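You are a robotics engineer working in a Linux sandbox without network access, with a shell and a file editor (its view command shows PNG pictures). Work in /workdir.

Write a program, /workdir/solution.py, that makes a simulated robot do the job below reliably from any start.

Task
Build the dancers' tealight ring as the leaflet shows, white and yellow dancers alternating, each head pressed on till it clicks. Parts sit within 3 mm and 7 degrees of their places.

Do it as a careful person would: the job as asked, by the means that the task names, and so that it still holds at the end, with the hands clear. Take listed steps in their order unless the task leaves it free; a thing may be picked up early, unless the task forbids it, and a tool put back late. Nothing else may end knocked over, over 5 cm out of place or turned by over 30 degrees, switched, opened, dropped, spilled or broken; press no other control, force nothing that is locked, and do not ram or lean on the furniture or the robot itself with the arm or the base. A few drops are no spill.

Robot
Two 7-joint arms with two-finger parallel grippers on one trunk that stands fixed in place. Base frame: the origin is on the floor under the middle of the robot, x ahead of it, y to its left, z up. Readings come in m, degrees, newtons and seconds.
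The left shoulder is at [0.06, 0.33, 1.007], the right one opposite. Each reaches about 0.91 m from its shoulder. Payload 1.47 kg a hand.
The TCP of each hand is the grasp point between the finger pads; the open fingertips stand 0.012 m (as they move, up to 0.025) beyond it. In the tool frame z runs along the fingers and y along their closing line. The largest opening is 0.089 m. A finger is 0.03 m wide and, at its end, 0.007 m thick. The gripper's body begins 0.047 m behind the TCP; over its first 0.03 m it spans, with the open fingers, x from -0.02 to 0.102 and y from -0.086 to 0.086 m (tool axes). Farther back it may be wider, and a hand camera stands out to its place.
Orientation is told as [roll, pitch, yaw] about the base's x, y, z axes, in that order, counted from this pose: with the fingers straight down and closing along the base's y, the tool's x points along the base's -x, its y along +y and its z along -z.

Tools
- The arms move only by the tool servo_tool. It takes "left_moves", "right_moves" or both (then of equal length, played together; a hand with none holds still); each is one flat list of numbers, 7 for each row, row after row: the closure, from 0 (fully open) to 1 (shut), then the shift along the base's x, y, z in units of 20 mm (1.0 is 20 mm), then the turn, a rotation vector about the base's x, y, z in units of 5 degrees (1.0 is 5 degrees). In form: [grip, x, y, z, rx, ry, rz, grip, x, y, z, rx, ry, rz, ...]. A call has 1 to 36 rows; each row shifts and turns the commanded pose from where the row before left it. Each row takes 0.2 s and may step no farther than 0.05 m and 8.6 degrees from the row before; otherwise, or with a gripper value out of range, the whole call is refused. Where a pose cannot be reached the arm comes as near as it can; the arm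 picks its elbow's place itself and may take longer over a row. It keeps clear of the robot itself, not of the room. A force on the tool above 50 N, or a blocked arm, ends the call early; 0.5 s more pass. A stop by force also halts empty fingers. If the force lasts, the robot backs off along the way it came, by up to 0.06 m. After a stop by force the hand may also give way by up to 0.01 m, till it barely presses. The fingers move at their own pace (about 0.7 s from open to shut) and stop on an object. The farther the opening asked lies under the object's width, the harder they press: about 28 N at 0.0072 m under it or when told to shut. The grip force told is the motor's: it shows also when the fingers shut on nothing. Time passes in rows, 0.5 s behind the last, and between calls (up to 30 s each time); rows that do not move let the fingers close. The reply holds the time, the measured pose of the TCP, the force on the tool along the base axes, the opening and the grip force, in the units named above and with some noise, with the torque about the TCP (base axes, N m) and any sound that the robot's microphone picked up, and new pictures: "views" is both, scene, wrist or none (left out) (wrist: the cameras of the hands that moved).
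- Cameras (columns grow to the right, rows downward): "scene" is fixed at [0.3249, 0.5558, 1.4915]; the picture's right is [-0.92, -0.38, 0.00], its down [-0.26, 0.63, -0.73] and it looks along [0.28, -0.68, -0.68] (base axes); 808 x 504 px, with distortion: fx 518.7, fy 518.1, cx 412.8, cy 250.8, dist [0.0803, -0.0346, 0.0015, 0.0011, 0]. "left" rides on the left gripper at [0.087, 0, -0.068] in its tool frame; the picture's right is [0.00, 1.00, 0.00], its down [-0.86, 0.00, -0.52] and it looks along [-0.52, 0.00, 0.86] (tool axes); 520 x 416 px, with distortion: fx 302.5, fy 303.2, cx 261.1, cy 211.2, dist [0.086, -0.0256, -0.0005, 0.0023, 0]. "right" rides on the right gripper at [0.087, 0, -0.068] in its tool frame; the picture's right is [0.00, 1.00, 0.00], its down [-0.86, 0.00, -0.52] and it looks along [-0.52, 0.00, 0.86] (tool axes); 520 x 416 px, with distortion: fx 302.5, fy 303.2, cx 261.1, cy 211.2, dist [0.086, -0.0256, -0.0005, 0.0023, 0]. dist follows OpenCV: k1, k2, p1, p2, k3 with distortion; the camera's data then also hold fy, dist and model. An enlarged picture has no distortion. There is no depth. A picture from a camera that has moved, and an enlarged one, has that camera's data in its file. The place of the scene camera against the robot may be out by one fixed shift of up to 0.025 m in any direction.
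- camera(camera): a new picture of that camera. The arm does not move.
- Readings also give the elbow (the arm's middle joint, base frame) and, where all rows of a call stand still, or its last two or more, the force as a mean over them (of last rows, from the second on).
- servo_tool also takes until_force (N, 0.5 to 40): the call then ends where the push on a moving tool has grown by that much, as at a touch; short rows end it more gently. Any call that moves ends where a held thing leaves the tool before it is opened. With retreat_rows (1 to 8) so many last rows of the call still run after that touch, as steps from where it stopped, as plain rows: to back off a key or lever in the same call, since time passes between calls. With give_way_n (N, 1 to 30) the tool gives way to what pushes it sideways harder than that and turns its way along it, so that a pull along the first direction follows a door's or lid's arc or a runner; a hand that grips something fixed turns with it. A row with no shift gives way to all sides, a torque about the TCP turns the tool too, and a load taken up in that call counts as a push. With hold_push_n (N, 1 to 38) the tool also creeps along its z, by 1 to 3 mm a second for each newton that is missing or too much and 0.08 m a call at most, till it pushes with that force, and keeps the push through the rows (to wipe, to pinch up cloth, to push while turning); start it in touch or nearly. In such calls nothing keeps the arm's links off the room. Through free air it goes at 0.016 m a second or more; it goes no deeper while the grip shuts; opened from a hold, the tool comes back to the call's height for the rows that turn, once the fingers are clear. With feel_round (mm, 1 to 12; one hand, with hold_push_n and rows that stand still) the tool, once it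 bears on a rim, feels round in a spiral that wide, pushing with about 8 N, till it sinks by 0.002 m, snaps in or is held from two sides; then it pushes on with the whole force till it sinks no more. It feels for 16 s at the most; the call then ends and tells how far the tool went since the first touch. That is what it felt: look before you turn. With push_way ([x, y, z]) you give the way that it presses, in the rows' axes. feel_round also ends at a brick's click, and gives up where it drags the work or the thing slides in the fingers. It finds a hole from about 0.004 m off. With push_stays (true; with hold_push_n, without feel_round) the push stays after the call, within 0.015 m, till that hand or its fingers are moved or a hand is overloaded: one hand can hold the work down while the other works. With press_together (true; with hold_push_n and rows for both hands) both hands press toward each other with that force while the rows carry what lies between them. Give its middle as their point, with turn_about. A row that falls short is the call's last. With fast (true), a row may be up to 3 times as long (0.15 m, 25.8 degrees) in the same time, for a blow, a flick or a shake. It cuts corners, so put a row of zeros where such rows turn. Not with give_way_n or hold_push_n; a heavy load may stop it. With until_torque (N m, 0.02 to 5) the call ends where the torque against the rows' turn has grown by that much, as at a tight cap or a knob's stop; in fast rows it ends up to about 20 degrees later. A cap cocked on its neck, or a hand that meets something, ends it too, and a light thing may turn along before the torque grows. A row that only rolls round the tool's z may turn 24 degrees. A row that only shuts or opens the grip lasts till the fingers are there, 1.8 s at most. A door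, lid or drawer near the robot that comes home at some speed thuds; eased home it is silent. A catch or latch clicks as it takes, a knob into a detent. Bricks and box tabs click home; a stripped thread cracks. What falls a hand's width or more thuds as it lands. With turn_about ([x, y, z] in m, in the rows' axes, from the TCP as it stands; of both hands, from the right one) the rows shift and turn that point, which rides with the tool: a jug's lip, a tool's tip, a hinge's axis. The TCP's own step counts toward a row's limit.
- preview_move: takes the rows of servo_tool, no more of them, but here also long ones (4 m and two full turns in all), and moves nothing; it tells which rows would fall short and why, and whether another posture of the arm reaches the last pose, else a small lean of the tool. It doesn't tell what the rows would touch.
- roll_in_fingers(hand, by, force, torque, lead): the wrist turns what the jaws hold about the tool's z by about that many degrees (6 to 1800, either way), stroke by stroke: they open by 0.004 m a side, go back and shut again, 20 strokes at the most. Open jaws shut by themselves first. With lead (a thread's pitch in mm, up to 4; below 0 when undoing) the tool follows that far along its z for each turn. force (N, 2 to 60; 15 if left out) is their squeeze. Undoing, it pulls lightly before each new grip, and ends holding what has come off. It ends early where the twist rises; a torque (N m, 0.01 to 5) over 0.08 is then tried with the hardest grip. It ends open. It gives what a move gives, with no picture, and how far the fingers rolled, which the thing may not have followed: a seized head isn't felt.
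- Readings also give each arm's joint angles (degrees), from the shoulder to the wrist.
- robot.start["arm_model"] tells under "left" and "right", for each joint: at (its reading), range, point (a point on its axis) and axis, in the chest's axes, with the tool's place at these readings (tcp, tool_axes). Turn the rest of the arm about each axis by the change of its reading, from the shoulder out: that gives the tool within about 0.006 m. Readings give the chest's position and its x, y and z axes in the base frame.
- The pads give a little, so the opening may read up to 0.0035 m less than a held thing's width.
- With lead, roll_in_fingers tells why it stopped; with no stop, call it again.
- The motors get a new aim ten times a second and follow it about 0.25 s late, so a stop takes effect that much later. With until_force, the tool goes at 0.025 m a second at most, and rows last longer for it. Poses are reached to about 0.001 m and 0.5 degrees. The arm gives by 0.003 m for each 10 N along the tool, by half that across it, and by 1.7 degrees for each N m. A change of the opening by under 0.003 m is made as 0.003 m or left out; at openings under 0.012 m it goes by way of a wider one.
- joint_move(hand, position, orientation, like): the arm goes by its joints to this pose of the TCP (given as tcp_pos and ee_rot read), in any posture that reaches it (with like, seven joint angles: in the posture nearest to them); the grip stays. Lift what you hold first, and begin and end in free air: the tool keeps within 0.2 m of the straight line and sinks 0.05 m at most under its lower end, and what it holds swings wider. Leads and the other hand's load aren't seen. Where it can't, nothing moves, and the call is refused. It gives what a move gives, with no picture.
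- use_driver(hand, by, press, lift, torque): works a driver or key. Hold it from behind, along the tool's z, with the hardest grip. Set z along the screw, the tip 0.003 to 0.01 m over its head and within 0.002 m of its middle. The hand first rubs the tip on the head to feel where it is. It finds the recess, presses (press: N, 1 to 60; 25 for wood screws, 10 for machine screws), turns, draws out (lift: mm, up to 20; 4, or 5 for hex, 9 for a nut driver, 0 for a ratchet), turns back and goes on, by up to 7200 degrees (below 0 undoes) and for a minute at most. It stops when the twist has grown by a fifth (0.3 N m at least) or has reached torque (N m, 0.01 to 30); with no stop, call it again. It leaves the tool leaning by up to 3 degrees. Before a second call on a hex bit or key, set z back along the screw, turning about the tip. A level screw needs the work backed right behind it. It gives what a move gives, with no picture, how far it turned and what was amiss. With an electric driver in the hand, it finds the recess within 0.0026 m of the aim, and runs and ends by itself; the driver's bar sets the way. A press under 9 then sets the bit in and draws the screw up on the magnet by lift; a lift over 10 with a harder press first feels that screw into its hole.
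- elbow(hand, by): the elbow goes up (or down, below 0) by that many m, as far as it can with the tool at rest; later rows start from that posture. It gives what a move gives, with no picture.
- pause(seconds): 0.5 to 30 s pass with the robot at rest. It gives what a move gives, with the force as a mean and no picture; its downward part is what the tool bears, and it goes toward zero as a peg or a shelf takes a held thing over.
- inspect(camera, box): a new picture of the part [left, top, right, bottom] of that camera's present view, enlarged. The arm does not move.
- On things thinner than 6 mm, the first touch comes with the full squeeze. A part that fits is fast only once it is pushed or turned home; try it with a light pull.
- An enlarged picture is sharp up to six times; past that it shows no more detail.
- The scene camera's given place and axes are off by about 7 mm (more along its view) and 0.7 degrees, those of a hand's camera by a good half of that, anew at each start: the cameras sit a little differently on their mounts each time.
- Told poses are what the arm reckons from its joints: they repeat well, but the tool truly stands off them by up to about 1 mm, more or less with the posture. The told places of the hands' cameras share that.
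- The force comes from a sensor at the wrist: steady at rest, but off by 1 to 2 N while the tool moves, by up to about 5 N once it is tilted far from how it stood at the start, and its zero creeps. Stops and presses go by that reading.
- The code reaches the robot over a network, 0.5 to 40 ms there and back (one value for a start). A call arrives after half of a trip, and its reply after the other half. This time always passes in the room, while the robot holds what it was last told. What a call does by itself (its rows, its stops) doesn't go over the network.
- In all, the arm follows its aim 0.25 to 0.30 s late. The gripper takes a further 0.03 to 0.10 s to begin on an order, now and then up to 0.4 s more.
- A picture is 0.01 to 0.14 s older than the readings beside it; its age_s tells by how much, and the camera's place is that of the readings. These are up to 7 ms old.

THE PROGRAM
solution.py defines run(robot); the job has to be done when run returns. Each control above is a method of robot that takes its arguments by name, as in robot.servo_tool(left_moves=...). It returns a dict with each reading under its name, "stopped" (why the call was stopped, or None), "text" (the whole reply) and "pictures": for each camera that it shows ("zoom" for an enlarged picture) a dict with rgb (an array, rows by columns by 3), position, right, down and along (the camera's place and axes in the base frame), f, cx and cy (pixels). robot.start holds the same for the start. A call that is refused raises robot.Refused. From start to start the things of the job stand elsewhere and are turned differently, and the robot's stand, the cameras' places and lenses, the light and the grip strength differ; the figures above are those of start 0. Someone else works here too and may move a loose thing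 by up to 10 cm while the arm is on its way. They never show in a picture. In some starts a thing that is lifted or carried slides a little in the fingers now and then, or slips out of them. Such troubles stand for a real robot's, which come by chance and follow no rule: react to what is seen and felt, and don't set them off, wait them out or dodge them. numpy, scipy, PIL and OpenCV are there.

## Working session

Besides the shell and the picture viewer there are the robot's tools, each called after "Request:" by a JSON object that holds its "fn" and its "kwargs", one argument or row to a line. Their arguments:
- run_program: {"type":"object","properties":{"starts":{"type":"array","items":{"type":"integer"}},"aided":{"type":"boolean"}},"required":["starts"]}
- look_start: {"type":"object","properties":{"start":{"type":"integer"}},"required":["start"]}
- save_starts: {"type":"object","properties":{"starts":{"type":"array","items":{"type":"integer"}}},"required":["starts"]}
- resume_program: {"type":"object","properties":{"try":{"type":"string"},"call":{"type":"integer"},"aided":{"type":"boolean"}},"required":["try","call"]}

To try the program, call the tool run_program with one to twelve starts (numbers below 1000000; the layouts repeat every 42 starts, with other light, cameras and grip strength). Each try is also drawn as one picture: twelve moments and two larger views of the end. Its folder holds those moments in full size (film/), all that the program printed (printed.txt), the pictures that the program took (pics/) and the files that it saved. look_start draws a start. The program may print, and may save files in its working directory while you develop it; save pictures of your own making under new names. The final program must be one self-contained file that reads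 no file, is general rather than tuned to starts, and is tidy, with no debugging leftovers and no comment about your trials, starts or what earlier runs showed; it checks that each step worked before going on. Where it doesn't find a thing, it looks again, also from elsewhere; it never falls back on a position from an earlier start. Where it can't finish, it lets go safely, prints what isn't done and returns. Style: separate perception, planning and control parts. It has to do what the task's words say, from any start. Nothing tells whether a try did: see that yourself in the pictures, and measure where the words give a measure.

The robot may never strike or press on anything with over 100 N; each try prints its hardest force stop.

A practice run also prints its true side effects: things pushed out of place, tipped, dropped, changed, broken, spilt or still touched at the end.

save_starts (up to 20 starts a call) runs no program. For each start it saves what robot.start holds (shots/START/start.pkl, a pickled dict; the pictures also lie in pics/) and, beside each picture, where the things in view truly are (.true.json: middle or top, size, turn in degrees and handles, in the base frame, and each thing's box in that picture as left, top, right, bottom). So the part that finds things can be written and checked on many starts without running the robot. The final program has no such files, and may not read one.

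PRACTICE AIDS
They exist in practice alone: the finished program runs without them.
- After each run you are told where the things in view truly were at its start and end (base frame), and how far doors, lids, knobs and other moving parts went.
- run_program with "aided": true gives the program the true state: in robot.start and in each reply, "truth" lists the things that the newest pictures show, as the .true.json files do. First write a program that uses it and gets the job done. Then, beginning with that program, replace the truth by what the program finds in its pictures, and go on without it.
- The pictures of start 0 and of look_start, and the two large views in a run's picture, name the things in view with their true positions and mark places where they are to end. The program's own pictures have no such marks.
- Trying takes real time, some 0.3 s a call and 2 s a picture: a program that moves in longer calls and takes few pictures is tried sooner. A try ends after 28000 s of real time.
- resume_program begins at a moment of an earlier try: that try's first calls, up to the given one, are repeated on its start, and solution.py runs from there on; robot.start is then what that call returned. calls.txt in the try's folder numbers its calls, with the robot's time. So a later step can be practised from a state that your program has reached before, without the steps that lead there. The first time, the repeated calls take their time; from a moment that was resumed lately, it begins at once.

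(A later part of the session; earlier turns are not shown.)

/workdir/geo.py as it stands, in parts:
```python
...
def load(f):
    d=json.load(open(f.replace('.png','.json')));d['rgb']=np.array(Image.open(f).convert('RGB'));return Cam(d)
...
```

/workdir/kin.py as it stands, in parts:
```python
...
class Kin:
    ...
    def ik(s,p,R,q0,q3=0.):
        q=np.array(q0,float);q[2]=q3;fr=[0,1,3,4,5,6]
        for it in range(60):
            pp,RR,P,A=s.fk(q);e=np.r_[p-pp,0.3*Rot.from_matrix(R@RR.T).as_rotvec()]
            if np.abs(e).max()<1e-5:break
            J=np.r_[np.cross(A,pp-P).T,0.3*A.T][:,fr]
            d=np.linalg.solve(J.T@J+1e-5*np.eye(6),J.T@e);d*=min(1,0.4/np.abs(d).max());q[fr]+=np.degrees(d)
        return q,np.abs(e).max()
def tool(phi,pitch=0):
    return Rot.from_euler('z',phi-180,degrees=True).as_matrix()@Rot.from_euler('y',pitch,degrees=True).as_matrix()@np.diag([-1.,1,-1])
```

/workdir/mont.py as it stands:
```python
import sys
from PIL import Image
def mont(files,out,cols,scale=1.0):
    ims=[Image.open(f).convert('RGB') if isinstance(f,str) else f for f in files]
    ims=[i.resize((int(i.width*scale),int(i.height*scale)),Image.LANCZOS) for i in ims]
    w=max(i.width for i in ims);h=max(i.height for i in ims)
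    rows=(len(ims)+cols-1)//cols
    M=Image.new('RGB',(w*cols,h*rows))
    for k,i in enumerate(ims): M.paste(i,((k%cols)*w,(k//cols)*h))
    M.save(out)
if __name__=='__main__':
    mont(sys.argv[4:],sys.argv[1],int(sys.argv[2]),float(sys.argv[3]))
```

```bash
cd /workdir; grep -v "^left_\|^right_\|^chest" runs/004_start1/printed.txt | head -42
```

```text
ik [-19.462  -22.3246   0.     133.4657   0.0019  68.8501 -19.4618] 2.9628179354368456e-08
JM 3.4 None [0.     0.     0.0003] [-17.9, -22.3, -1.4, 133.4, -0.4, 69.0, -19.1] [-0.0002, 0.3119, 1.2981]
clock: 3.4
ik [ 16.4744  -3.1854   0.     115.0519   0.006   68.1238 -73.5366] 6.978853789073763e-09
JM 5.9 None [ 0.0002  0.0006 -0.0001] [16.8, -3.1, -0.2, 115.0, -0.2, 68.1, -73.4] [0.095, -0.32, 1.302]
right hand would fall short: row 2 (row 2: the arm is stretched; short by 0.342 m and 0.0 degrees; no clear posture reaches the last pose from here)
right err [-0.1 -0.5 -0.2] [-0.4 -0.  -0.1] w 0.0887 F [-0.1 -0.3 -0.1] [12.0, -35.5, -5.8, 151.2, -3.3, 64.2, -81.4]
   elbow [-0.064, -0.3618, 1.2761] 7.6
right err [0.2 0.6 0.4] [ 0.6 -0.1  0. ] w 0.0887 F [-0.1 -0.3  0. ] [32.8, 13.5, 25.2, 109.4, -6.9, 59.2, -29.0]
   elbow [0.1441, -0.249, 1.2812] 10.4
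right err [ 0.3 -0.6  0.3] [-0.1 -0.1 -0.2] w 0.0887 F [ 0.1 -0.1 -0.3] [19.7, 36.4, 16.3, 78.5, -10.2, 66.6, -53.1]
   elbow [0.2569, -0.2438, 1.213] 12.3
right err [-0.1 -0.5 -0.5] [-0.2 -0.1  0.1] w 0.0887 F [ 0.3 -0.6 -0.1] [-6.6, 52.6, 10.3, 50.2, -8.2, 78.0, -88.4]
   elbow [0.3232, -0.351, 1.144] 15.0
right err [-0.6 -0.4  0.6] [-0.1  0.4  0.3] w 0.0887 F [ 0.3 -0.3 -0.2] [-7.7, -30.2, 13.2, 155.8, 8.3, 53.6, -90.8]
   elbow [-0.0409, -0.304, 1.2859] 17.6
right err [ 0.9  0.8 -0.2] [ 0.1 -0.4 -0.2] w 0.0887 F [-0.2  0.1  0.1] [-5.7, 3.3, 22.4, 125.0, -1.6, 52.4, -72.4]
   elbow [0.127, -0.3159, 1.2971] 19.1
[0, 0, 0, 0, 0, 0, 0] 1 -> [ 0.501  -0.1994  0.8997] [-0.3, -0.1, -89.9] 0.0887 19.9 [ 0.2 -0.4  0.3]
[0, 0, 0, 0, 0, 0, 0] 3 -> [ 0.501  -0.1994  0.8998] [-0.3, -0.1, -89.9] 0.0887 21.1 [ 0.1 -0.1  0.3]
[0, 0.015, 0, 0, 0, 0, 0] 1 -> [ 0.501  -0.1995  0.901 ] [-0.3, -0.1, -89.9] 0.0887 21.8 [ 0.  -0.2 -0.1]
[0, 0.015, 0, 0, 0, 0, 0] 1 -> [ 0.501  -0.1995  0.9009] [-0.3, -0.1, -89.9] 0.0887 22.6 [0.1 0.  0. ]
[0, 0.015, 0, 0, 0, 0, 0] 1 -> [ 0.501  -0.1995  0.9009] [-0.3, -0.1, -89.9] 0.0887 23.4 [-0.1  0.   0.2]
[0, 0.015, 0, 0, 0, 0, 0] 1 -> [ 0.5018 -0.1992  0.901 ] [-0.3, -0.1, -89.9] 0.0887 24.1 [-0.2  0.   0. ]
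[0, -0.015, 0, 0, 0, 0, 0] 1 -> [ 0.5009 -0.1993  0.9009] [-0.3, -0.1, -89.9] 0.0887 24.9 [0.3 0.  0.4]
[0, -0.015, 0, 0, 0, 0, 0] 1 -> [ 0.501  -0.1993  0.901 ] [-0.3, -0.1, -89.9] 0.0887 25.6 [0.  0.  0.1]
[0, -0.015, 0, 0, 0, 0, 0] 1 -> [ 0.501  -0.1994  0.9009] [-0.3, -0.1, -89.9] 0.0887 26.4 [ 0.1 -0.1  0.2]
[0, -0.015, 0, 0, 0, 0, 0] 1 -> [ 0.501  -0.1993  0.901 ] [-0.3, -0.1, -89.9] 0.0887 27.2 [0.2 0.  0.1]
[0, 0, 0.015, 0, 0.04, 0, 0] 1 -> [ 0.501  -0.1994  0.9009] [-0.3, -0.1, -89.9] 0.0887 27.9 [ 0.2 -0.1  0.3]
[0, 0, 0.015, 0, 0.04, 0, 0] 1 -> [ 0.5005 -0.1985  0.9008] [-0.2, 0.3, -89.9] 0.0887 28.7 [0.4 0.2 0.2]
[0, 0, 0.015, 0, 0.04, 0, 0] 1 -> [ 0.5005 -0.1983  0.9008] [-0.2, 0.3, -89.9] 0.0887 29.5 [ 0.1 -0.1  0.1]
[0, 2, 0, 0, 0, 0, 0] 2 -> [ 0.5805 -0.1982  0.8997] [-0.3, 0.4, -89.9] 0.0887 30.5 [ 0.2 -0.2 -0.3]
[0, -2, 0, 0, 0, 0, 0] 2 -> [ 0.4998 -0.1985  0.9003] [0.0, 0.5, -90.0] 0.0887 31.6 [-0.2  0.4  0.1]
[0, 0, 2, 0, 0, 0, 0] 2 -> [ 0.5002 -0.1181  0.9007] [-0.1, 0.4, -90.0] 0.0887 32.6 [0.2 0.5 0.4]
[0, 0, -2, 0, 0, 0, 0] 2 -> [ 0.5    -0.1987  0.9002] [0.0, 0.6, -90.0] 0.0887 33.6 [-0.2 -0.1  0.2]
[0, 0, 0, 2, 0, 0, 0] 2 -> [ 0.4999 -0.1981  0.9805] [0.0, 0.5, -90.0] 0.0887 34.5 [ 0.3 -0.5 -0.1]
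[0, 0, 0, -2, 0, 0, 0] 2 -> [ 0.5    -0.1986  0.9007] [-0.2, 0.5, -90.0] 0.0887 35.7 [-0.3 -0.2 -0.2]
[0, 0, 0, 0, 0, 0, 0] 3 -> [ 0.5003 -0.1983  0.9006] [-0.1, 0.5, -90.0] 0.0887 36.8 [ 0.  -0.2  0. ]
[0.25, 0, 0, 0, 0, 0, 0] 1 -> [ 0.5003 -0.1983  0.9006] [-0.1, 0.5, -90.0] 0.0669 37.8 [0. 0. 0.]
[0.5, 0, 0, 0, 0, 0, 0] 1 -> [ 0.5003 -0.1983  0.9006] [-0.1, 0.5, -90.0] 0.0448 39.0 [ 0.1 -0.2  0.1]
[0.7, 0, 0, 0, 0, 0, 0] 1 -> [ 0.5003 -0.1983  0.9006] [-0.1, 0.5, -90.0] 0.0268 39.9 [ 0.  -0.5  0.2]
[0.8, 0, 0, 0, 0, 0, 0] 1 -> [ 0.5003 -0.1983  0.9006] [-0.1, 0.5, -90.0] 0.0181 40.9 [-0.1 -0.2 -0.2]
```

```bash
cd /workdir
cat > lib1.py <<'E'
import numpy as np, cv2, pickle
from scipy.spatial.transform import Rotation as Rot
np.set_printoptions(precision=4,suppress=True,linewidth=150)
R0=np.diag([-1.,1.,-1.])
def rpy2R(e): return Rot.from_euler('xyz',e,degrees=True).as_matrix()@R0
def R2rpy(R): return [float(v) for v in Rot.from_matrix(R@R0.T).as_euler('xyz',degrees=True)]
class Arm:
    def __init__(s,robot,h):
        s.robot=robot;s.h=h;s.grip=0.;s.take(robot.start);s.cp=s.p.copy();s.cR=s.R.copy();s.K=Kin(START(robot),h) if 'arm_model' in robot.start else None
    def take(s,r):
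        s.r=r;s.p=np.array(r[s.h+'_tcp_pos']);s.R=rpy2R(r[s.h+'_ee_rot']);s.w=r[s.h+'_gripper_width'];s.F=np.array(r[s.h+'_wrist_force'])
    def jm(a,p,R):
        K=a.K;az=np.degrees(np.arctan2(p[1]-K.pt[0][1],p[0]-K.pt[0][0]));phi=np.degrees(np.arctan2(R[1,0],R[0,0]))
        sg=K.ax[0][2]
        q,e=K.ik(np.array(p),R,[az*sg,10,0,100,0,70,sg*((az-phi+180)%360-180)])
        r=a.robot.joint_move(hand=a.h,position=[float(v) for v in p],orientation=R2rpy(R),like=[float(v) for v in q]);a.take(r);a.cp=np.array(p,float);a.cR=R
        print('JM',a.h,r['stopped'],a.p-p,r[a.h+'_joint angles']);return r
    def move(s,p=None,R=None,grip=None,step=0.04,still=0,show=False,**kw):
        p=s.cp if p is None else np.array(p,float);R=s.cR if R is None else R
        if grip is not None:s.grip=grip
        d=p-s.cp;rv=np.degrees(Rot.from_matrix(R@s.cR.T).as_rotvec())
        n=int(max(1,np.ceil(np.linalg.norm(d)/step),np.ceil(np.linalg.norm(rv)/8.)))
        rows=[[s.grip,*(d/n/0.02),*(rv/n/5)]]*n+[[s.grip,0,0,0,0,0,0]]*still
        kw.setdefault('views','none');s.cp=p.copy();s.cR=R
        while rows:
            r=s.robot.servo_tool(**{s.h+'_moves':[float(v) for x in rows[:36] for v in x]},**kw);rows=rows[36:]
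            s.take(r)
            if r['stopped']:print('STOP',r['stopped']);s.cp=s.p.copy();s.cR=s.R.copy();break
        print(r['clock'],s.h,'p',s.p,'err',np.round((s.p-p)*1000,1),np.round(np.degrees(Rot.from_matrix(R@s.R.T).as_rotvec()),1),'w',s.w,'F',s.F)
        ex=[l for l in r['text'].split('\n') if not l.startswith(('left','right','chest','clock','stops so'))]
        if ex:print('    ',ex)
        if show:print({k:v for k,v in r.items() if k not in('text','pictures','truth') and not k.startswith(('left','right','chest'))})
        return r
def START(robot): return robot.start
def find(truth,name): return [t for t in truth if t['name']==name]
E
cat kin.py lib1.py > solution.py; cat >> solution.py <<'E'
def run(robot):
    T=robot.start['truth']
    L=Arm(robot,'left');A=Arm(robot,'right')
    ds=find(T,'dancer');t=min(ds,key=lambda t:t['centre'][0]-t['centre'][1]);d=np.array(t['centre'])
    L.jm([d[0],d[1],0.98],tool(t['yaw']))
    A.jm([0.42,-0.2,1.0],tool(-90))
    L.move([d[0],d[1],0.87],grip=0.65,views='wrist')
    L.move([d[0],d[1],0.83],views='wrist')
    L.move(grip=1,views='wrist')
    L.move([d[0],d[1],0.87],step=0.01,views='wrist')
    L.move([d[0],d[1],0.98]);L.move([0.42,0.15,1.0],tool(0))
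    R=tool(-90,-59);c=np.array([0.42,0.15-0.23,0.96])
    A.move(c-R@[0.087,0,-0.068],R,views='wrist')
    robot.inspect(camera='right',box=[175,143,347,281])
    robot.inspect(camera='right',box=[218,143,304,212])
    robot.inspect(camera='right',box=[218,205,304,274])
    L.move(R=tool(-90));robot.camera(camera='right')
    robot.inspect(camera='right',box=[218,143,304,212])
    L.move(R=tool(0));L.move(R=tool(90));robot.camera(camera='right')
    robot.inspect(camera='right',box=[175,143,347,281])
    L.move(R=tool(45));robot.inspect(camera='right',box=[175,143,347,281])
    L.move(R=tool(0));
    L.move([d[0],d[1],0.98],tool(t['yaw']));L.move([d[0],d[1],0.845])
    L.move([d[0],d[1],0.828],until_force=5,step=0.003,show=True)
    L.move(grip=0.7);L.move([d[0],d[1],0.98])
    L.move([0.42,0.15,0.93],tool(90))
    for g in (0,0.4,0.78,1):
        L.move(grip=g);robot.camera(camera='right')
    L.move(R=tool(0),grip=0.78);robot.camera(camera='right')
E
```

```text
(no output)
```

Request:
{"fn": "run_program", "kwargs": {
  "starts": [1],
  "aided": true
}}

```text
start 1: the program ran to its end; ended at 53 s after 38 calls; force stops 0; side effects: none; picture: runs/005_start1/film.png
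truly, at the start (base frame, m): slotted disc middle [0.492, 0.018, 0.749], turned -73.0 degrees; dancer middle [0.405, 0.316, 0.791], turned -81.0 degrees; dancer middle [0.474, 0.327, 0.791], turned -81.0 degrees; dancer middle [0.543, 0.338, 0.791], turned -81.0 degrees; dancer middle [0.558, 0.249, 0.791], turned -81.0 degrees; dancer middle [0.489, 0.238, 0.791], turned -81.0 degrees; dancer middle [0.42, 0.227, 0.791], turned -81.0 degrees; brass holder middle [0.345, 0.04, 0.752], turned 33.0 degrees; battery tealight middle [0.527, -0.3, 0.77], turned -89.0 degrees; clear tube shade middle [0.572, -0.238, 0.785], turned -89.0 degrees; bead head middle [0.349, -0.193, 0.749], turned -91.0 degrees; bead head middle [0.699, -0.319, 0.749], turned -121.0 degrees; bead head middle [0.658, -0.378, 0.749], turned -146.0 degrees; bead head middle [0.341, -0.267, 0.749], turned 2.0 degrees; bead head middle [0.472, -0.238, 0.757], turned -89.0 degrees; bead head middle [0.506, -0.387, 0.749], turned -143.0 degrees
truly, at the end (base frame, m): slotted disc middle [0.492, 0.018, 0.749], turned -73.0 degrees; dancer middle [0.405, 0.315, 0.791], turned -81.0 degrees; dancer middle [0.474, 0.327, 0.791], turned -81.0 degrees; dancer middle [0.543, 0.338, 0.791], turned -81.0 degrees; dancer middle [0.558, 0.249, 0.791], turned -81.0 degrees; dancer middle [0.489, 0.238, 0.791], turned -81.0 degrees; dancer middle [0.42, 0.227, 0.791], turned -81.0 degrees; brass holder middle [0.345, 0.04, 0.752], turned 33.0 degrees; battery tealight middle [0.527, -0.3, 0.77], turned -89.0 degrees; clear tube shade middle [0.572, -0.238, 0.785], turned -89.0 degrees; bead head middle [0.349, -0.193, 0.749], turned -91.0 degrees; bead head middle [0.341, -0.267, 0.749], turned 2.0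 degrees; bead head middle [0.472, -0.238, 0.757], turned -89.0 degrees; bead head middle [0.506, -0.387, 0.749], turned -143.0 degrees; board of dancers middle [0.481, 0.282, 0.749], turned -81.0 degrees; board of lamp parts middle [0.502, -0.238, 0.744], turned -89.0 degrees
 [ 0.1 -0.1  0. ] w 0.008 F [-0.2  0.2  0.1]
17.0 left p [0.4205 0.1501 0.9995] err [ 0.5  0.1 -0.5] [0.  0.  0.3] w 0.008 F [-0.1  0.2  0. ]
19.2 right p [0.4207 0.0235 0.9997] err [0.7 0.4 0.1] [ 0.4  0.2 -0.1] w 0.0887 F [ 0.4 -0.8  0.5]
22.2 left p [0.4203 0.1496 0.9994] err [ 0.3 -0.4 -0.6] [0.  0.2 0.3] w 0.008 F [-0.1  0.   0.1]
25.3 left p [0.4203 0.15   0.9998] err [ 0.3  0.  -0.2] [0. 0. 0.] w 0.008 F [ 0.  -0.1 -0.3]
28.2 left p [0.4203 0.1502 0.9992] err [ 0.3  0.2 -0.8] [ 0.1  0.1 -0. ] w 0.008 F [0. 0. 0.]
30.0 left p [0.4202 0.1496 0.9994] err [ 0.2 -0.4 -0.6] [ 0.2  0.1 -0. ] w 0.008 F [-0.1  0.   0.1]
31.8 left p [0.4204 0.1499 0.9995] err [ 0.4 -0.1 -0.5] [0.1 0.1 0.1] w 0.008 F [ 0.   0.1 -0.1]
34.6 left p [0.405  0.3164 0.9793] err [ 0.   0.4 -0.7] [-0.2 -0.2 -0.1] w 0.008 F [-0.1 -0.1  0.2]
36.0 left p [0.405  0.3163 0.8448] err [ 0.   0.3 -0.2] [ 0.2  0.  -0.2] w 0.008 F [0.1 0.1 0.3]
STOP stopped in row 6 (left hand): the force on the tool changed by as much as was asked; the commanded pose now lies on the row's line, as far along as the tool got
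37.9 left p [0.4048 0.3161 0.8302] err [-0.2  0.1  2.2] [ 0.2  0.  -0.2] w 0.008 F [ 0.  -0.2  0.3]
     ["stopped in row 6 (left hand): the force on the tool changed by as much as was asked; the commanded pose now lies on the row's line, as far along as the tool got"]
{'stopped': "stopped in row 6 (left hand): the force on the tool changed by as much as was asked; the commanded pose now lies on the row's line, as far along as the tool got", 'clock': 37.9, 'stopped in row 6 (left hand)': "the force on the tool changed by as much as was asked; the commanded pose now lies on the row's line, as far along as the tool got"}
38.9 left p [0.4048 0.3161 0.8301] err [ 0.   0.  -0.1] [0. 0. 0.] w 0.026 F [-0.3 -0.1  0.4]
40.4 left p [0.405  0.3159 0.9793] err [ 0.  -0.1 -0.7] [0. 0. 0.] w 0.026 F [ 0.2  0.1 -0.1]
45.4 left p [0.4212 0.151  0.9294] err [ 1.2  1.  -0.6] [ 0.1 -0.2  0.1] w 0.026 F [-0.1  0.   0. ]
46.5 left p [0.4211 0.1509 0.9293] err [ 1.1  0.9 -0.7] [ 0.1 -0.2  0.2] w 0.0887 F [-0.1  0.1  0.1]
47.7 left p [0.4211 0.151  0.9293] err [ 1.1  1.  -0.7] [ 0.1 -0.2  0.2] w 0.0528 F [-0.1  0.1  0.2]
48.9 left p [0.4211 0.151  0.9293] err [ 1.1  1.  -0.7] [ 0.1 -0.2  0.2] w 0.0199 F [-0.1  0.1  0.2]
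49.9 left p [0.4211 0.151  0.9293] err [ 1.1  1.  -0.7] [ 0.1 -0.2  0.2] w 0.0 F [0.  0.1 0. ]
52.9 left p [0.4212 0.1509 0.9295] err [ 1.2  0.9 -0.5] [-0.1 -0.2  0.6] w 0.0199 F [-0.1  0.1  0.1]
```

```bash
cd /workdir/runs/005_start1; ls pics | grep png | tr '\n' ' '; python3 ../../mont.py ../../pics/a.png 4 0.9 $(ls pics/*.png | sed -n 4,15p);  python3 ../../mont.py ../../pics/b.png 4 0.9 $(ls pics/*.png | sed -n 16,23p)
```

```text
000_left.png 000_right.png 000_scene.png 004_left.png 005_left.png 006_left.png 007_left.png 011_right.png 012_zoom.png 013_zoom.png 014_zoom.png 017_right.png 018_zoom.png 022_right.png 023_zoom.png 025_zoom.png 037_right.png 039_right.png 041_right.png 043_right.png 046_right.png 
```

View /workdir/pics/a.png

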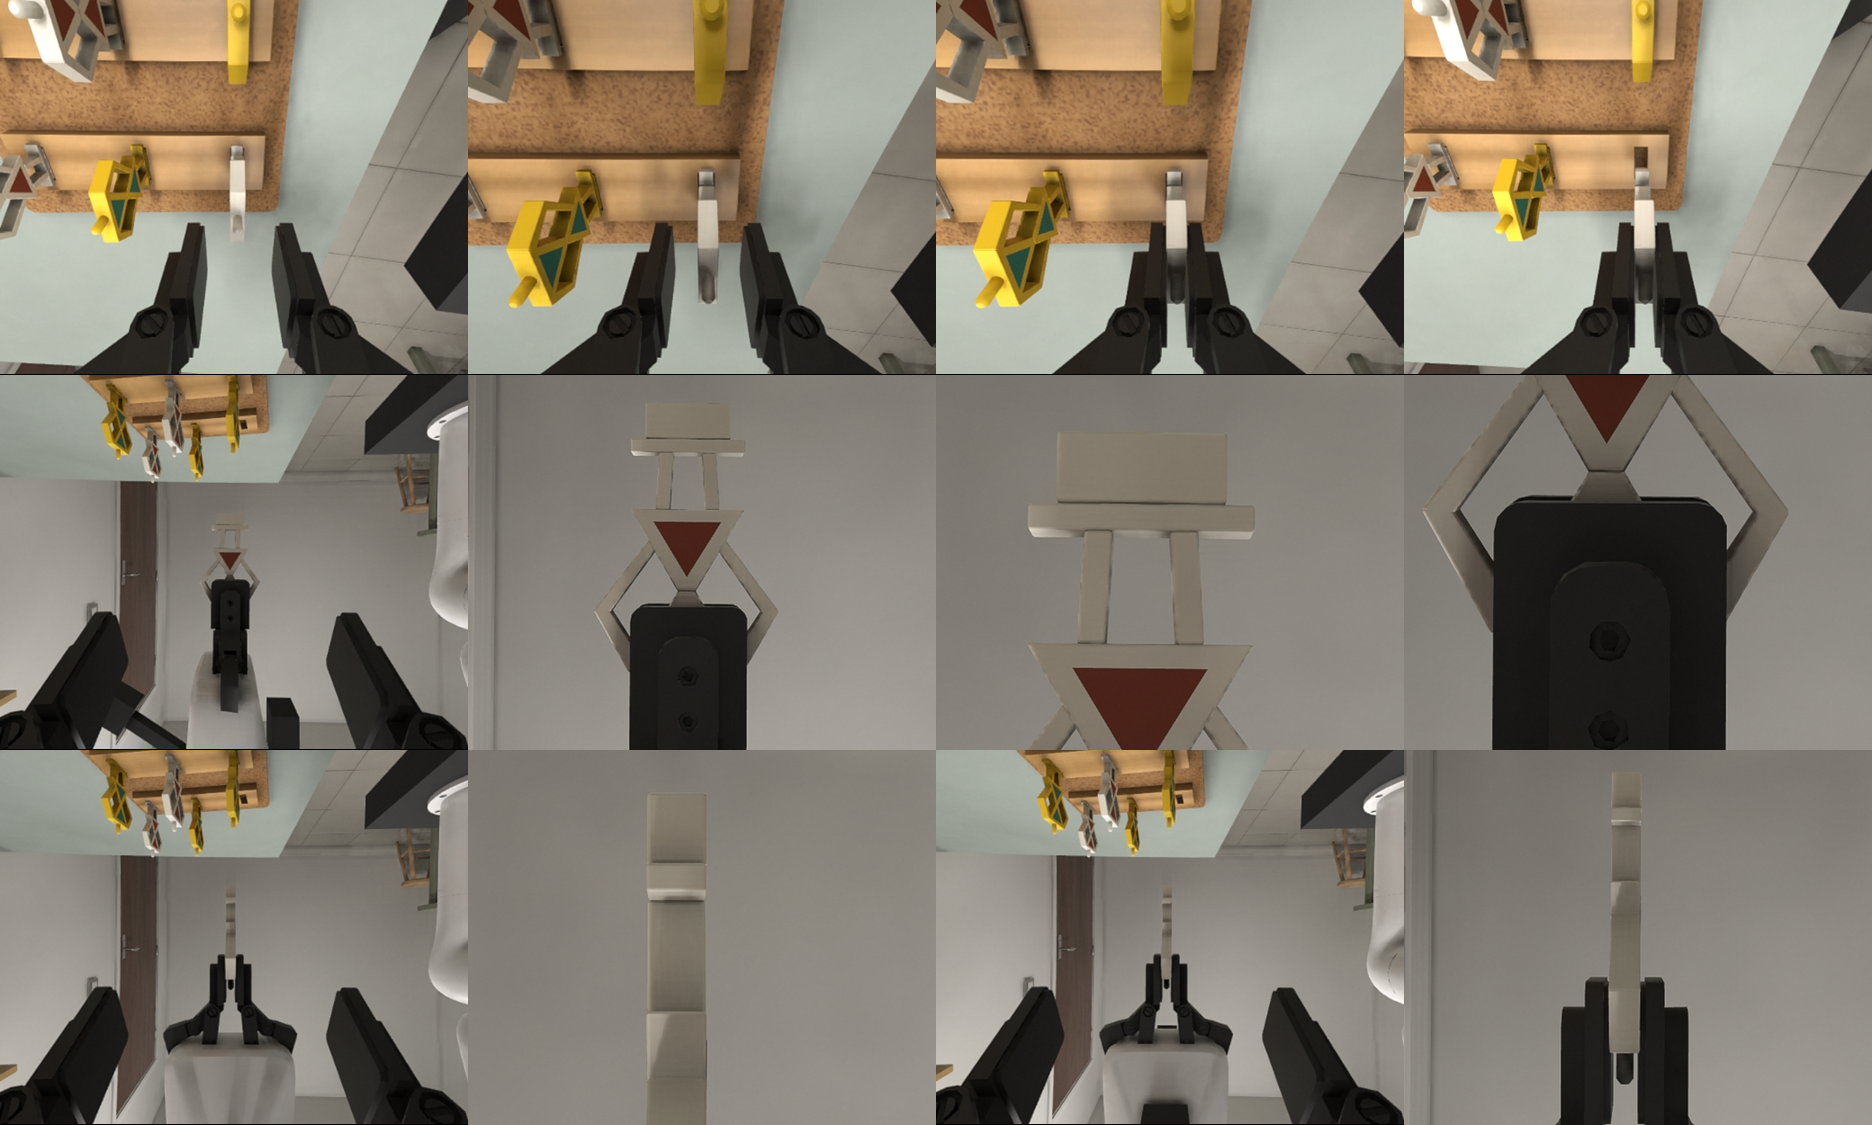

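View /workdir/pics/b.png

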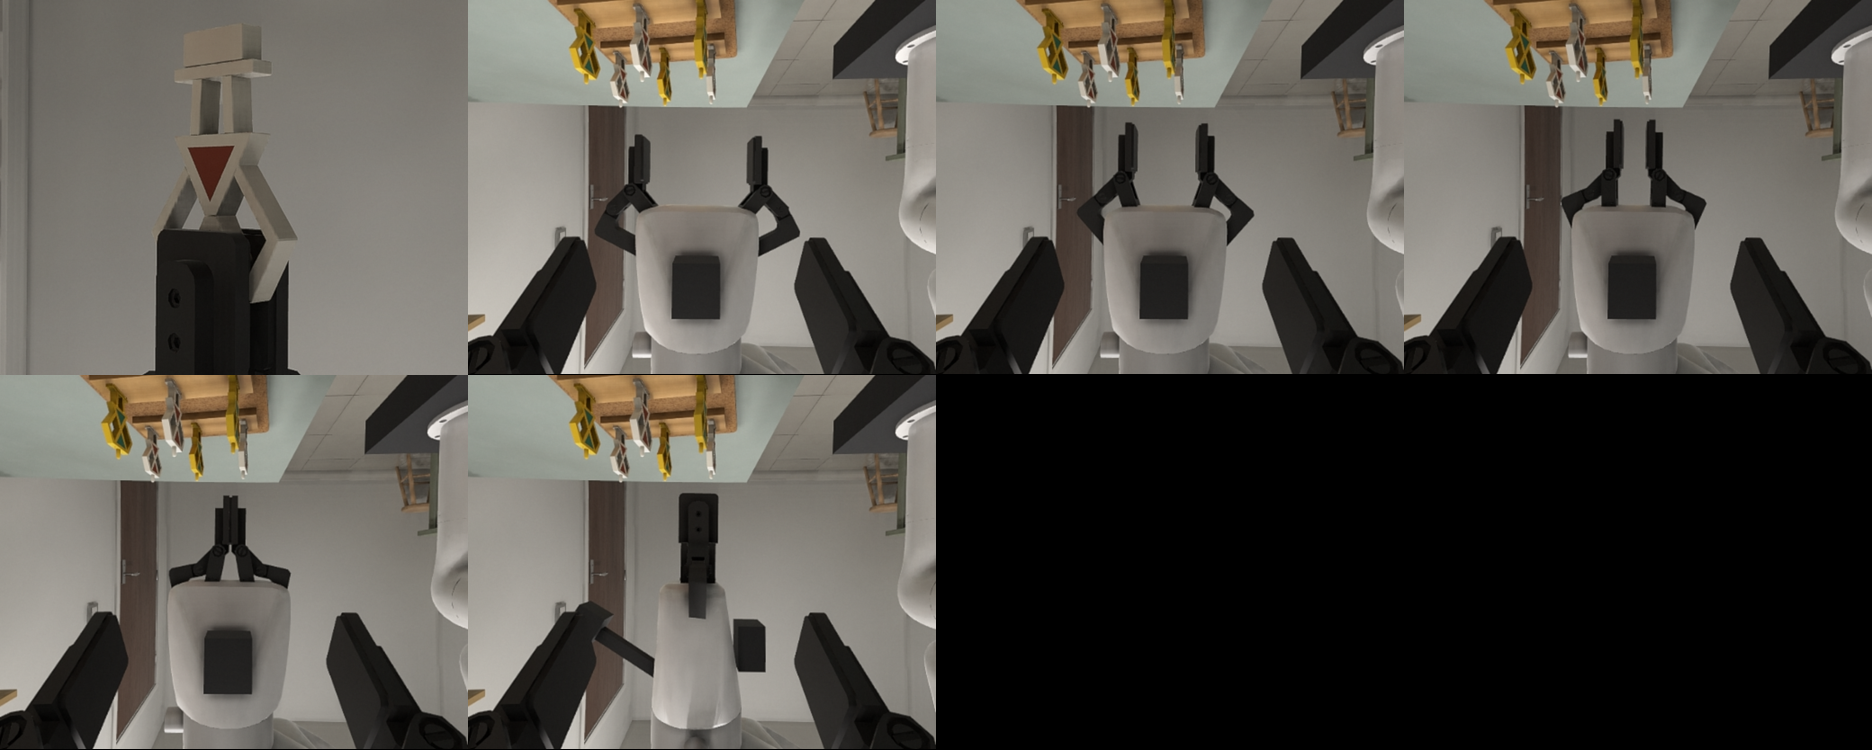

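```bash
cd /workdir; cat >> geo.py <<'E'
def plane(c,o,u,v,a0,a1,b0,b1,res,grid=None):
    A,B=np.meshgrid(np.arange(a0,a1,res),np.arange(b1,b0,-res))
    P=np.array(o)+A.reshape(-1,1)*np.array(u)+B.reshape(-1,1)*np.array(v)
    cc=(P-c.p)@c.R;n=cc[:,:2]/np.maximum(cc[:,2:],1e-3);r2=(n**2).sum(1);k1,k2,p1,p2,_=c.D
    f=1+k1*r2+k2*r2*r2;x=n[:,0]*f+2*p1*n[:,0]*n[:,1]+p2*(r2+2*n[:,0]**2);y=n[:,1]*f+p1*(r2+2*n[:,1]**2)+2*p2*n[:,0]*n[:,1]
    U=c.K[0,0]*x+c.K[0,2];V=c.K[1,1]*y+c.K[1,2]
    im=cv2.remap(c.rgb,U.reshape(A.shape).astype('f4'),V.reshape(A.shape).astype('f4'),cv2.INTER_CUBIC)
    if grid:
        ov=im.copy()
        for a in np.arange(np.ceil(a0/grid),a1/grid)*grid:
            x=int(round((a-a0)/res));cv2.line(ov,(x,0),(x,5000),(0,0,255),1);cv2.putText(im,'%d'%round(a*1000),(x+1,10),0,0.35,(255,255,0))
        for b in np.arange(np.ceil(b0/grid),b1/grid)*grid:
            y=int(round((b1-b)/res));cv2.line(ov,(0,y),(5000,y),(0,0,255),1);cv2.putText(im,'%d'%round(b*1000),(1,y-1),0,0.35,(255,255,0))
        im=cv2.addWeighted(im,0.7,ov,0.3,0)
    return im
E
python3 - <<'E'
from geo import *
from mont import mont
d='runs/005_start1/pics/'
a=plane(load(d+'012_zoom.png'),[0.4205,0.146,0.9995-0.082],[1,0,0],[0,0,1],-0.035,0.035,-0.005,0.09,0.0001,0.005)
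b=plane(load(d+'023_zoom.png'),[0.4205,0.15,0.9995-0.082],[1,0,0],[0,0,1],-0.025,0.025,-0.005,0.09,0.0001,0.005)
c=plane(load('runs/003_start1/pics/016_zoom.png'),[0.405-0.004*0.988,0.316-0.004*0.156,0.748],[0.156,-0.988,0],[0,0,1],-0.035,0.035,-0.005,0.09,0.0001,0.005)
Image.fromarray(np.hstack([a,b,c])).save('pics/a.png')
ims=[Image.fromarray(plane(load(d+f'{n}_right.png'),[0.4211,0.151,0.9293],[1,0,0],[0,0,1],-0.11,0.11,-0.04,0.17,0.0005,0.02)) for n in('037','039','041','046')]
mont(ims,'pics/b.png',4)
E
```

```text
(no output)
```

View /workdir/pics/a.png

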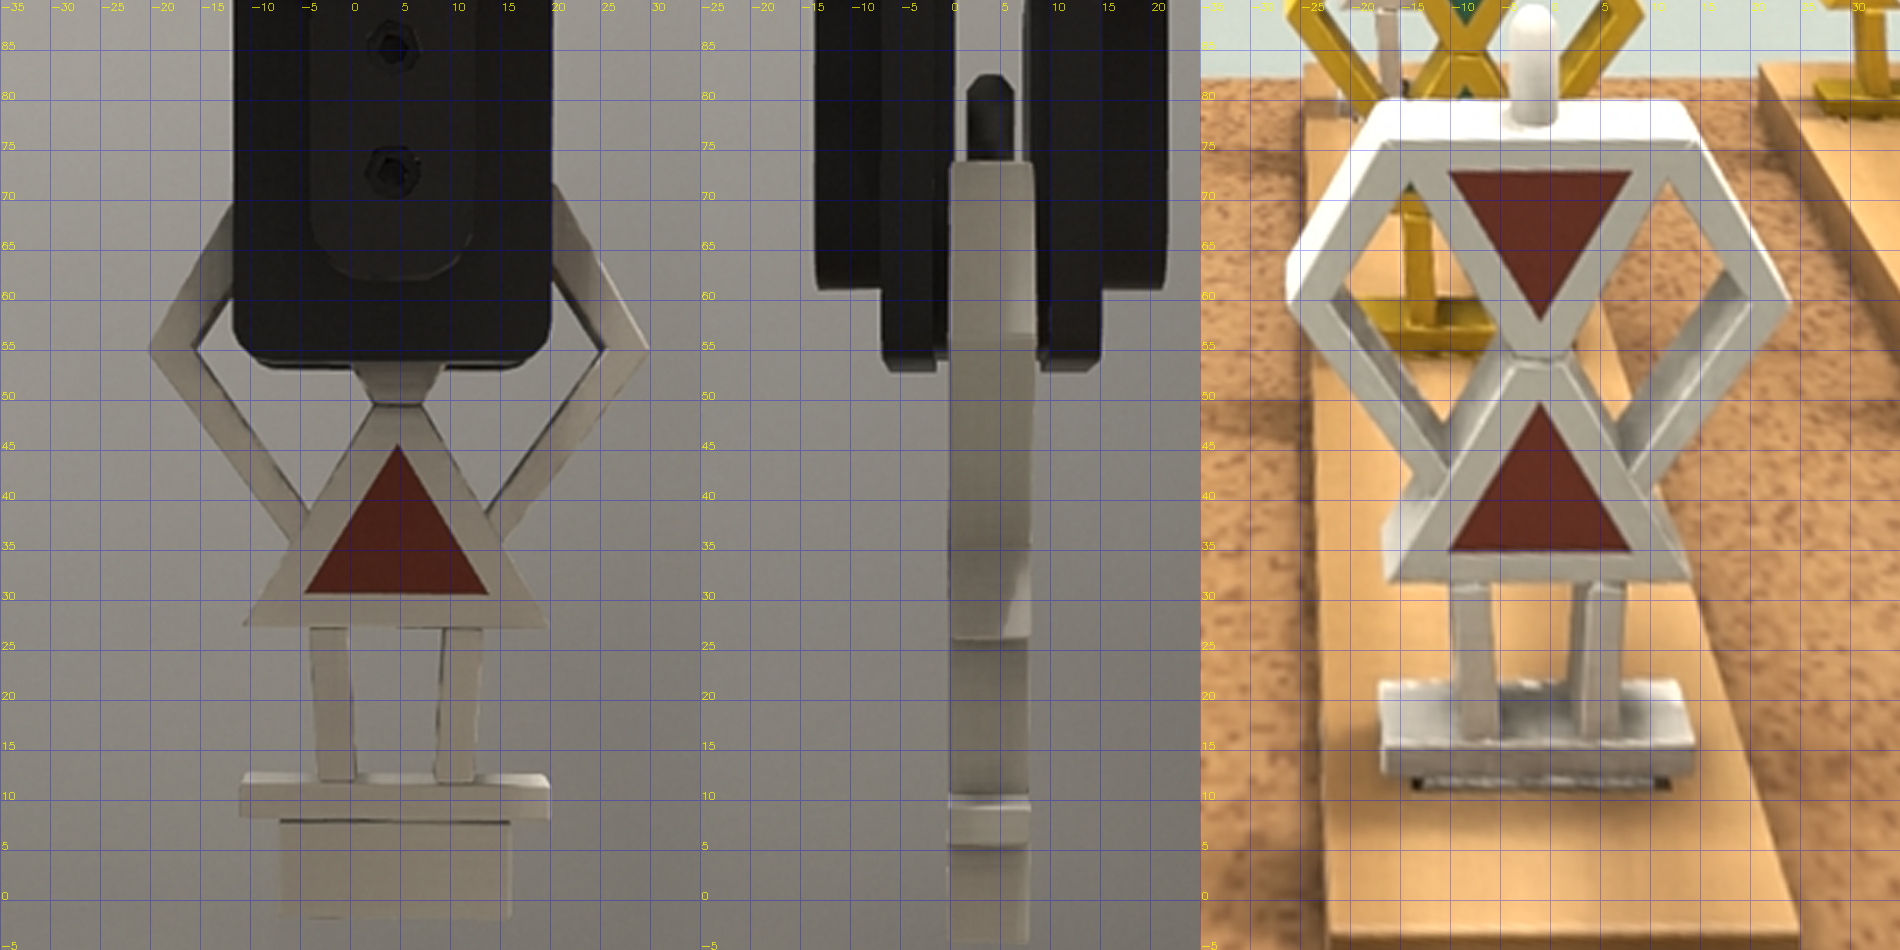

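View /workdir/pics/b.png

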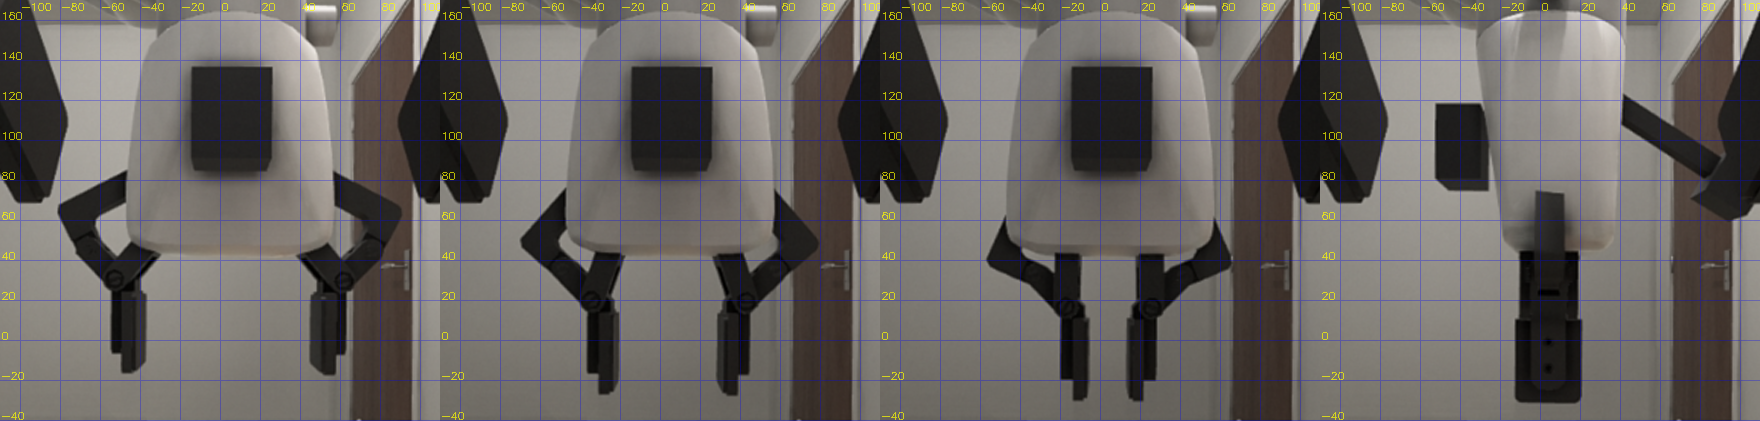

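```bash
cd /workdir
cat > proto.py <<'E'
def tip(w): return 0.012+0.013*np.sqrt(max(0,1-(w/0.0888)**2))
def G(w): return float(np.clip(1-w/0.0888,0,1))
def near(r,name,p):
    l=find(r.get('truth',[]),name)
    return min(l,key=lambda t:np.linalg.norm(np.array(t['centre'])-p)) if l else None
def run(robot):
    T=robot.start['truth']
    L=Arm(robot,'left');A=Arm(robot,'right')
    disc=find(T,'slotted disc')[0];D=np.array(disc['centre'])
    L.jm([0.4,0.42,1.0],tool(-90));A.jm([0.45,-0.2,1.0],tool(100))
    def inhand(a,name,tag):
        r=robot.camera(camera=a.h);t=near(r,name,a.p)
        if t:print('INHAND',tag,name,np.round(a.R.T@(np.array(t['centre'])-a.p)*1000,1),t['tilt'],t['yaw'])
    def seat(a,p,zgo,force=8,feel=3):
        a.move([p[0],p[1],zgo+0.016])
        r=a.move([p[0],p[1],zgo-0.002],until_force=3,step=0.003)
        if a.p[2]>zgo+0.002:
            r=a.move(hold_push_n=force,feel_round=feel,still=1);a.cp=a.p.copy()
    for name,w,ztip,zb in (('brass holder',0.046,0.013,0.748),('battery tealight',0.038,0.020,0.750),('clear tube shade',0.053,0.05,0.758)):
        t=find(T,name)[0];c=np.array(t['centre']);z0=t['foot_top_z'][0]
        A.move([c[0],c[1],0.93],tool(100),grip=G(w+0.025))
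        r=robot.camera(camera='right');t=near(r,name,c);c=np.array(t['centre'])
        A.move([c[0],c[1],0.93]);A.move([c[0],c[1],z0+ztip+tip(w)]);A.move(grip=1)
        inhand(A,name,'grasp')
        A.move([c[0],c[1],0.93]);A.move([D[0],D[1],0.93]);inhand(A,name,'carried')
        seat(A,D,zb+ztip+tip(w))
        A.move(grip=G(w+0.02));A.move([D[0],D[1],0.93]);inhand(A,name,'done')
    A.move([0.45,-0.25,1.0])
    ds=find(T,'dancer');S=[]
    for k,t in enumerate(ds):
        d=np.array(t['centre']);a=disc['yaw']+30+60*k;s=D+0.062*np.array([np.cos(np.radians(a)),np.sin(np.radians(a)),0]);S.append((s,a))
        L.move([d[0],d[1],0.95],tool(t['yaw']),grip=0.65);L.move([d[0],d[1],0.83]);L.move(grip=1);inhand(L,'dancer','grasp')
        L.move([d[0],d[1],0.85],step=0.01);L.move([d[0],d[1],0.94])
        phi=(a+90+160)%180-160
        L.move([s[0],s[1],0.94],tool(phi));inhand(L,'dancer','carried')
        seat(L,s,0.83)
        L.move(grip=0.78);L.move([s[0],s[1],0.94]);inhand(L,'dancer','done')
    L.move([0.4,0.42,1.0],tool(-90))
    for t,(s,a) in zip(find(T,'bead head'),S):
        c=np.array(t['centre']);z0=t['foot_top_z'][0]
        A.move([c[0],c[1],0.93],tool(100),grip=G(0.045))
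        r=robot.camera(camera='right');t=near(r,'bead head',c);c=np.array(t['centre'])
        A.move([c[0],c[1],0.93]);A.move([c[0],c[1],z0+0.003+0.025]);A.move(grip=1);inhand(A,'bead head','grasp')
        A.move([c[0],c[1],0.93]);phi=(a+90+20)%180-20
        A.move([s[0],s[1],0.93],tool(phi));inhand(A,'bead head','carried')
        A.move([s[0],s[1],0.87],views='wrist')
        A.move([s[0],s[1],0.845],until_force=3,step=0.003)
        A.move([s[0],s[1],0.845],until_force=10,step=0.003)
        A.move([s[0],s[1],0.845],until_force=20,step=0.003,show=True)
        A.move(grip=G(0.035));A.move([s[0],s[1],0.93]);inhand(A,'bead head','done')
    A.move([0.45,-0.25,1.0])
E
cat kin.py lib1.py proto.py > solution.py
```

```text
(no output)
```

Request:
{"fn": "run_program", "kwargs": {
  "starts": [0],
  "aided": true
}}

```text
start 0: the program ran to its end; ended at 344 s after 227 calls; force stops 5, the hardest at 50 N; side effects: none; picture: runs/006_start0/film.png
truly, at the start (base frame, m): slotted disc middle [0.687, -0.029, 0.749], turned -83.0 degrees; dancer middle [0.555, 0.28, 0.791], turned -86.0 degrees; dancer middle [0.624, 0.285, 0.791], turned -86.0 degrees; dancer middle [0.694, 0.29, 0.791], turned -86.0 degrees; dancer middle [0.7, 0.2, 0.791], turned -86.0 degrees; dancer middle [0.631, 0.195, 0.791], turned -86.0 degrees; dancer middle [0.561, 0.19, 0.791], turned -86.0 degrees; brass holder middle [0.582, -0.452, 0.752], turned 9.0 degrees; battery tealight middle [0.844, -0.287, 0.763], turned -162.0 degrees; clear tube shade middle [0.672, -0.438, 0.777], turned 91.0 degrees; bead head middle [0.502, -0.212, 0.749], turned 164.0 degrees; bead head middle [0.555, -0.097, 0.749], turned 107.0 degrees; bead head middle [0.509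, -0.144, 0.749], turned 168.0 degrees; bead head middle [0.857, -0.383, 0.749], turned -52.0 degrees; bead head middle [0.633, -0.272, 0.757], turned -87.0 degrees; bead head middle [0.498, -0.29, 0.749], turned 33.0 degrees
truly, at the end (base frame, m): slotted disc middle [0.666, 0.082, 0.749], turned -97.0 degrees; dancer middle [0.824, 0.091, 0.744], turned -179.0 degrees; dancer middle [0.623, 0.299, 0.791], turned -85.0 degrees; dancer middle [0.693, 0.305, 0.791], turned -85.0 degrees; dancer middle [0.701, 0.216, 0.791], turned -85.0 degrees; dancer middle [0.526, -0.042, 0.744], turned -79.0 degrees; dancer middle [0.599, 0.085, 0.762], turned -49.0 degrees; brass holder middle [0.666, 0.083, 0.76], turned 0.0 degrees; battery tealight middle [0.844, -0.287, 0.763], turned -162.0 degrees; clear tube shade middle [0.674, 0.155, 0.784], turned 10.0 degrees; bead head middle [0.724, 0.071, 0.767], turned -148.0 degrees; bead head middle [0.679, 0.044, 0.768], turned -147.0 degrees; bead head middle [0.513, -0.144, 0.749], turned 153.0 degrees; bead head middle [0.857, -0.383, 0.749], turned -52.0 degrees; bead head middle [0.604, -0.038, 0.75], turned -91.0 degrees; bead head middle [0.671, -0.065, 0.75], turned 158.0 degrees
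 right p [ 0.6231 -0.0337  0.9296] err [-2.4  2.9 -0.4] [-0.2 -0.1  0.1] w 0.0188 F [ 0.2 -0.1  0.1]
INHAND carried bead head [-3.3 -0.5 17.6] 1 -91.0
315.6 right p [ 0.6225 -0.0346  0.8691] err [-3.   2.  -0.9] [-0.2 -0.1  0.1] w 0.0188 F [ 0.1 -0.1  0.7]
317.9 right p [ 0.6229 -0.0345  0.8438] err [-2.6  2.1 -1.2] [-0.2 -0.1  0.1] w 0.0188 F [-0.2  0.   0.4]
318.7 right p [ 0.6229 -0.0345  0.8442] err [-2.6  2.1 -0.8] [-0.2 -0.1  0.1] w 0.0188 F [-0.2  0.   0.4]
319.5 right p [ 0.6229 -0.0345  0.8441] err [-2.6  2.1 -0.9] [-0.2 -0.1  0.1] w 0.0188 F [-0.2  0.   0.4]
{'stopped': None, 'clock': 319.5, 'stops so far': '5, the hardest at 50 N'}
320.4 right p [ 0.6229 -0.0345  0.8442] err [-2.6  2.1 -0.8] [-0.2 -0.1  0.1] w 0.0349 F [-0.3  0.   0.4]
322.4 right p [ 0.6219 -0.0335  0.9282] err [-3.6  3.1 -1.8] [-0.2 -0.1  0.1] w 0.0349 F [ 0.  -0.1  0.3]
INHAND done bead head [ -2.9 -18.  178.2] 90 -91.0
325.4 right p [ 0.4954 -0.2871  0.9281] err [-2.6  2.9 -1.9] [ 0.  -0.1  0.1] w 0.0448 F [-0.4  0.2  0.5]
326.2 right p [ 0.4955 -0.2871  0.9281] err [-2.5  2.9 -1.9] [ 0.  -0.1  0.1] w 0.0448 F [-0.4  0.3  0.4]
327.8 right p [ 0.4963 -0.2872  0.7666] err [-1.7  2.8 -1.4] [ 0.  -0.1  0.2] w 0.0448 F [0.1 0.1 1. ]
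329.0 right p [ 0.4958 -0.2871  0.7663] err [-2.2  2.9 -1.7] [ 0.  -0.1  0.1] w 0.0192 F [-0.4  0.   1.1]
INHAND grasp bead head [-2.9 -0.3 15.3] 5 33.0
330.6 right p [ 0.495  -0.2871  0.928 ] err [-3.   2.9 -2. ] [ 0.  -0.2  0.1] w 0.0192 F [-0.6  0.   0. ]
333.5 right p [ 0.6603 -0.0831  0.9287] err [-2.5  3.  -1.3] [-0.1 -0.1  0.1] w 0.0192 F [0.  0.3 0.4]
INHAND carried bead head [-2.9  0.2 15.7] 4 90.0
334.5 right p [ 0.6599 -0.0837  0.8685] err [-2.9  2.4 -1.5] [-0.1 -0.1  0.1] w 0.0192 F [ 0.1 -0.2  0.9]
336.9 right p [ 0.6602 -0.084   0.8435] err [-2.6  2.1 -1.5] [-0.1 -0.1  0.1] w 0.0192 F [-0.1  0.2  0.8]
337.7 right p [ 0.6602 -0.084   0.8435] err [-2.6  2.1 -1.5] [-0.1 -0.1  0.1] w 0.0192 F [0.1 0.2 0.7]
338.5 right p [ 0.6602 -0.084   0.8436] err [-2.6  2.1 -1.4] [-0.1 -0.1  0.1] w 0.0192 F [-0.2  0.3  0.7]
{'stopped': None, 'clock': 338.5, 'stops so far': '5, the hardest at 50 N'}
339.4 right p [ 0.6602 -0.084   0.8436] err [-2.6  2.1 -1.4] [-0.1 -0.1  0.1] w 0.0349 F [0.  0.3 0.8]
341.4 right p [ 0.6603 -0.0835  0.9273] err [-2.5  2.6 -2.7] [-0.1 -0.1  0.1] w 0.0349 F [-0.2  0.1  0.4]
INHAND done bead head [ -2.9  20.9 177.3] 90 158.0
344.2 right p [ 0.448  -0.2471  0.998 ] err [-2.   2.9 -2. ] [-0.  -0.1 -0. ] w 0.0349 F [0.  0.3 0.3]
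```

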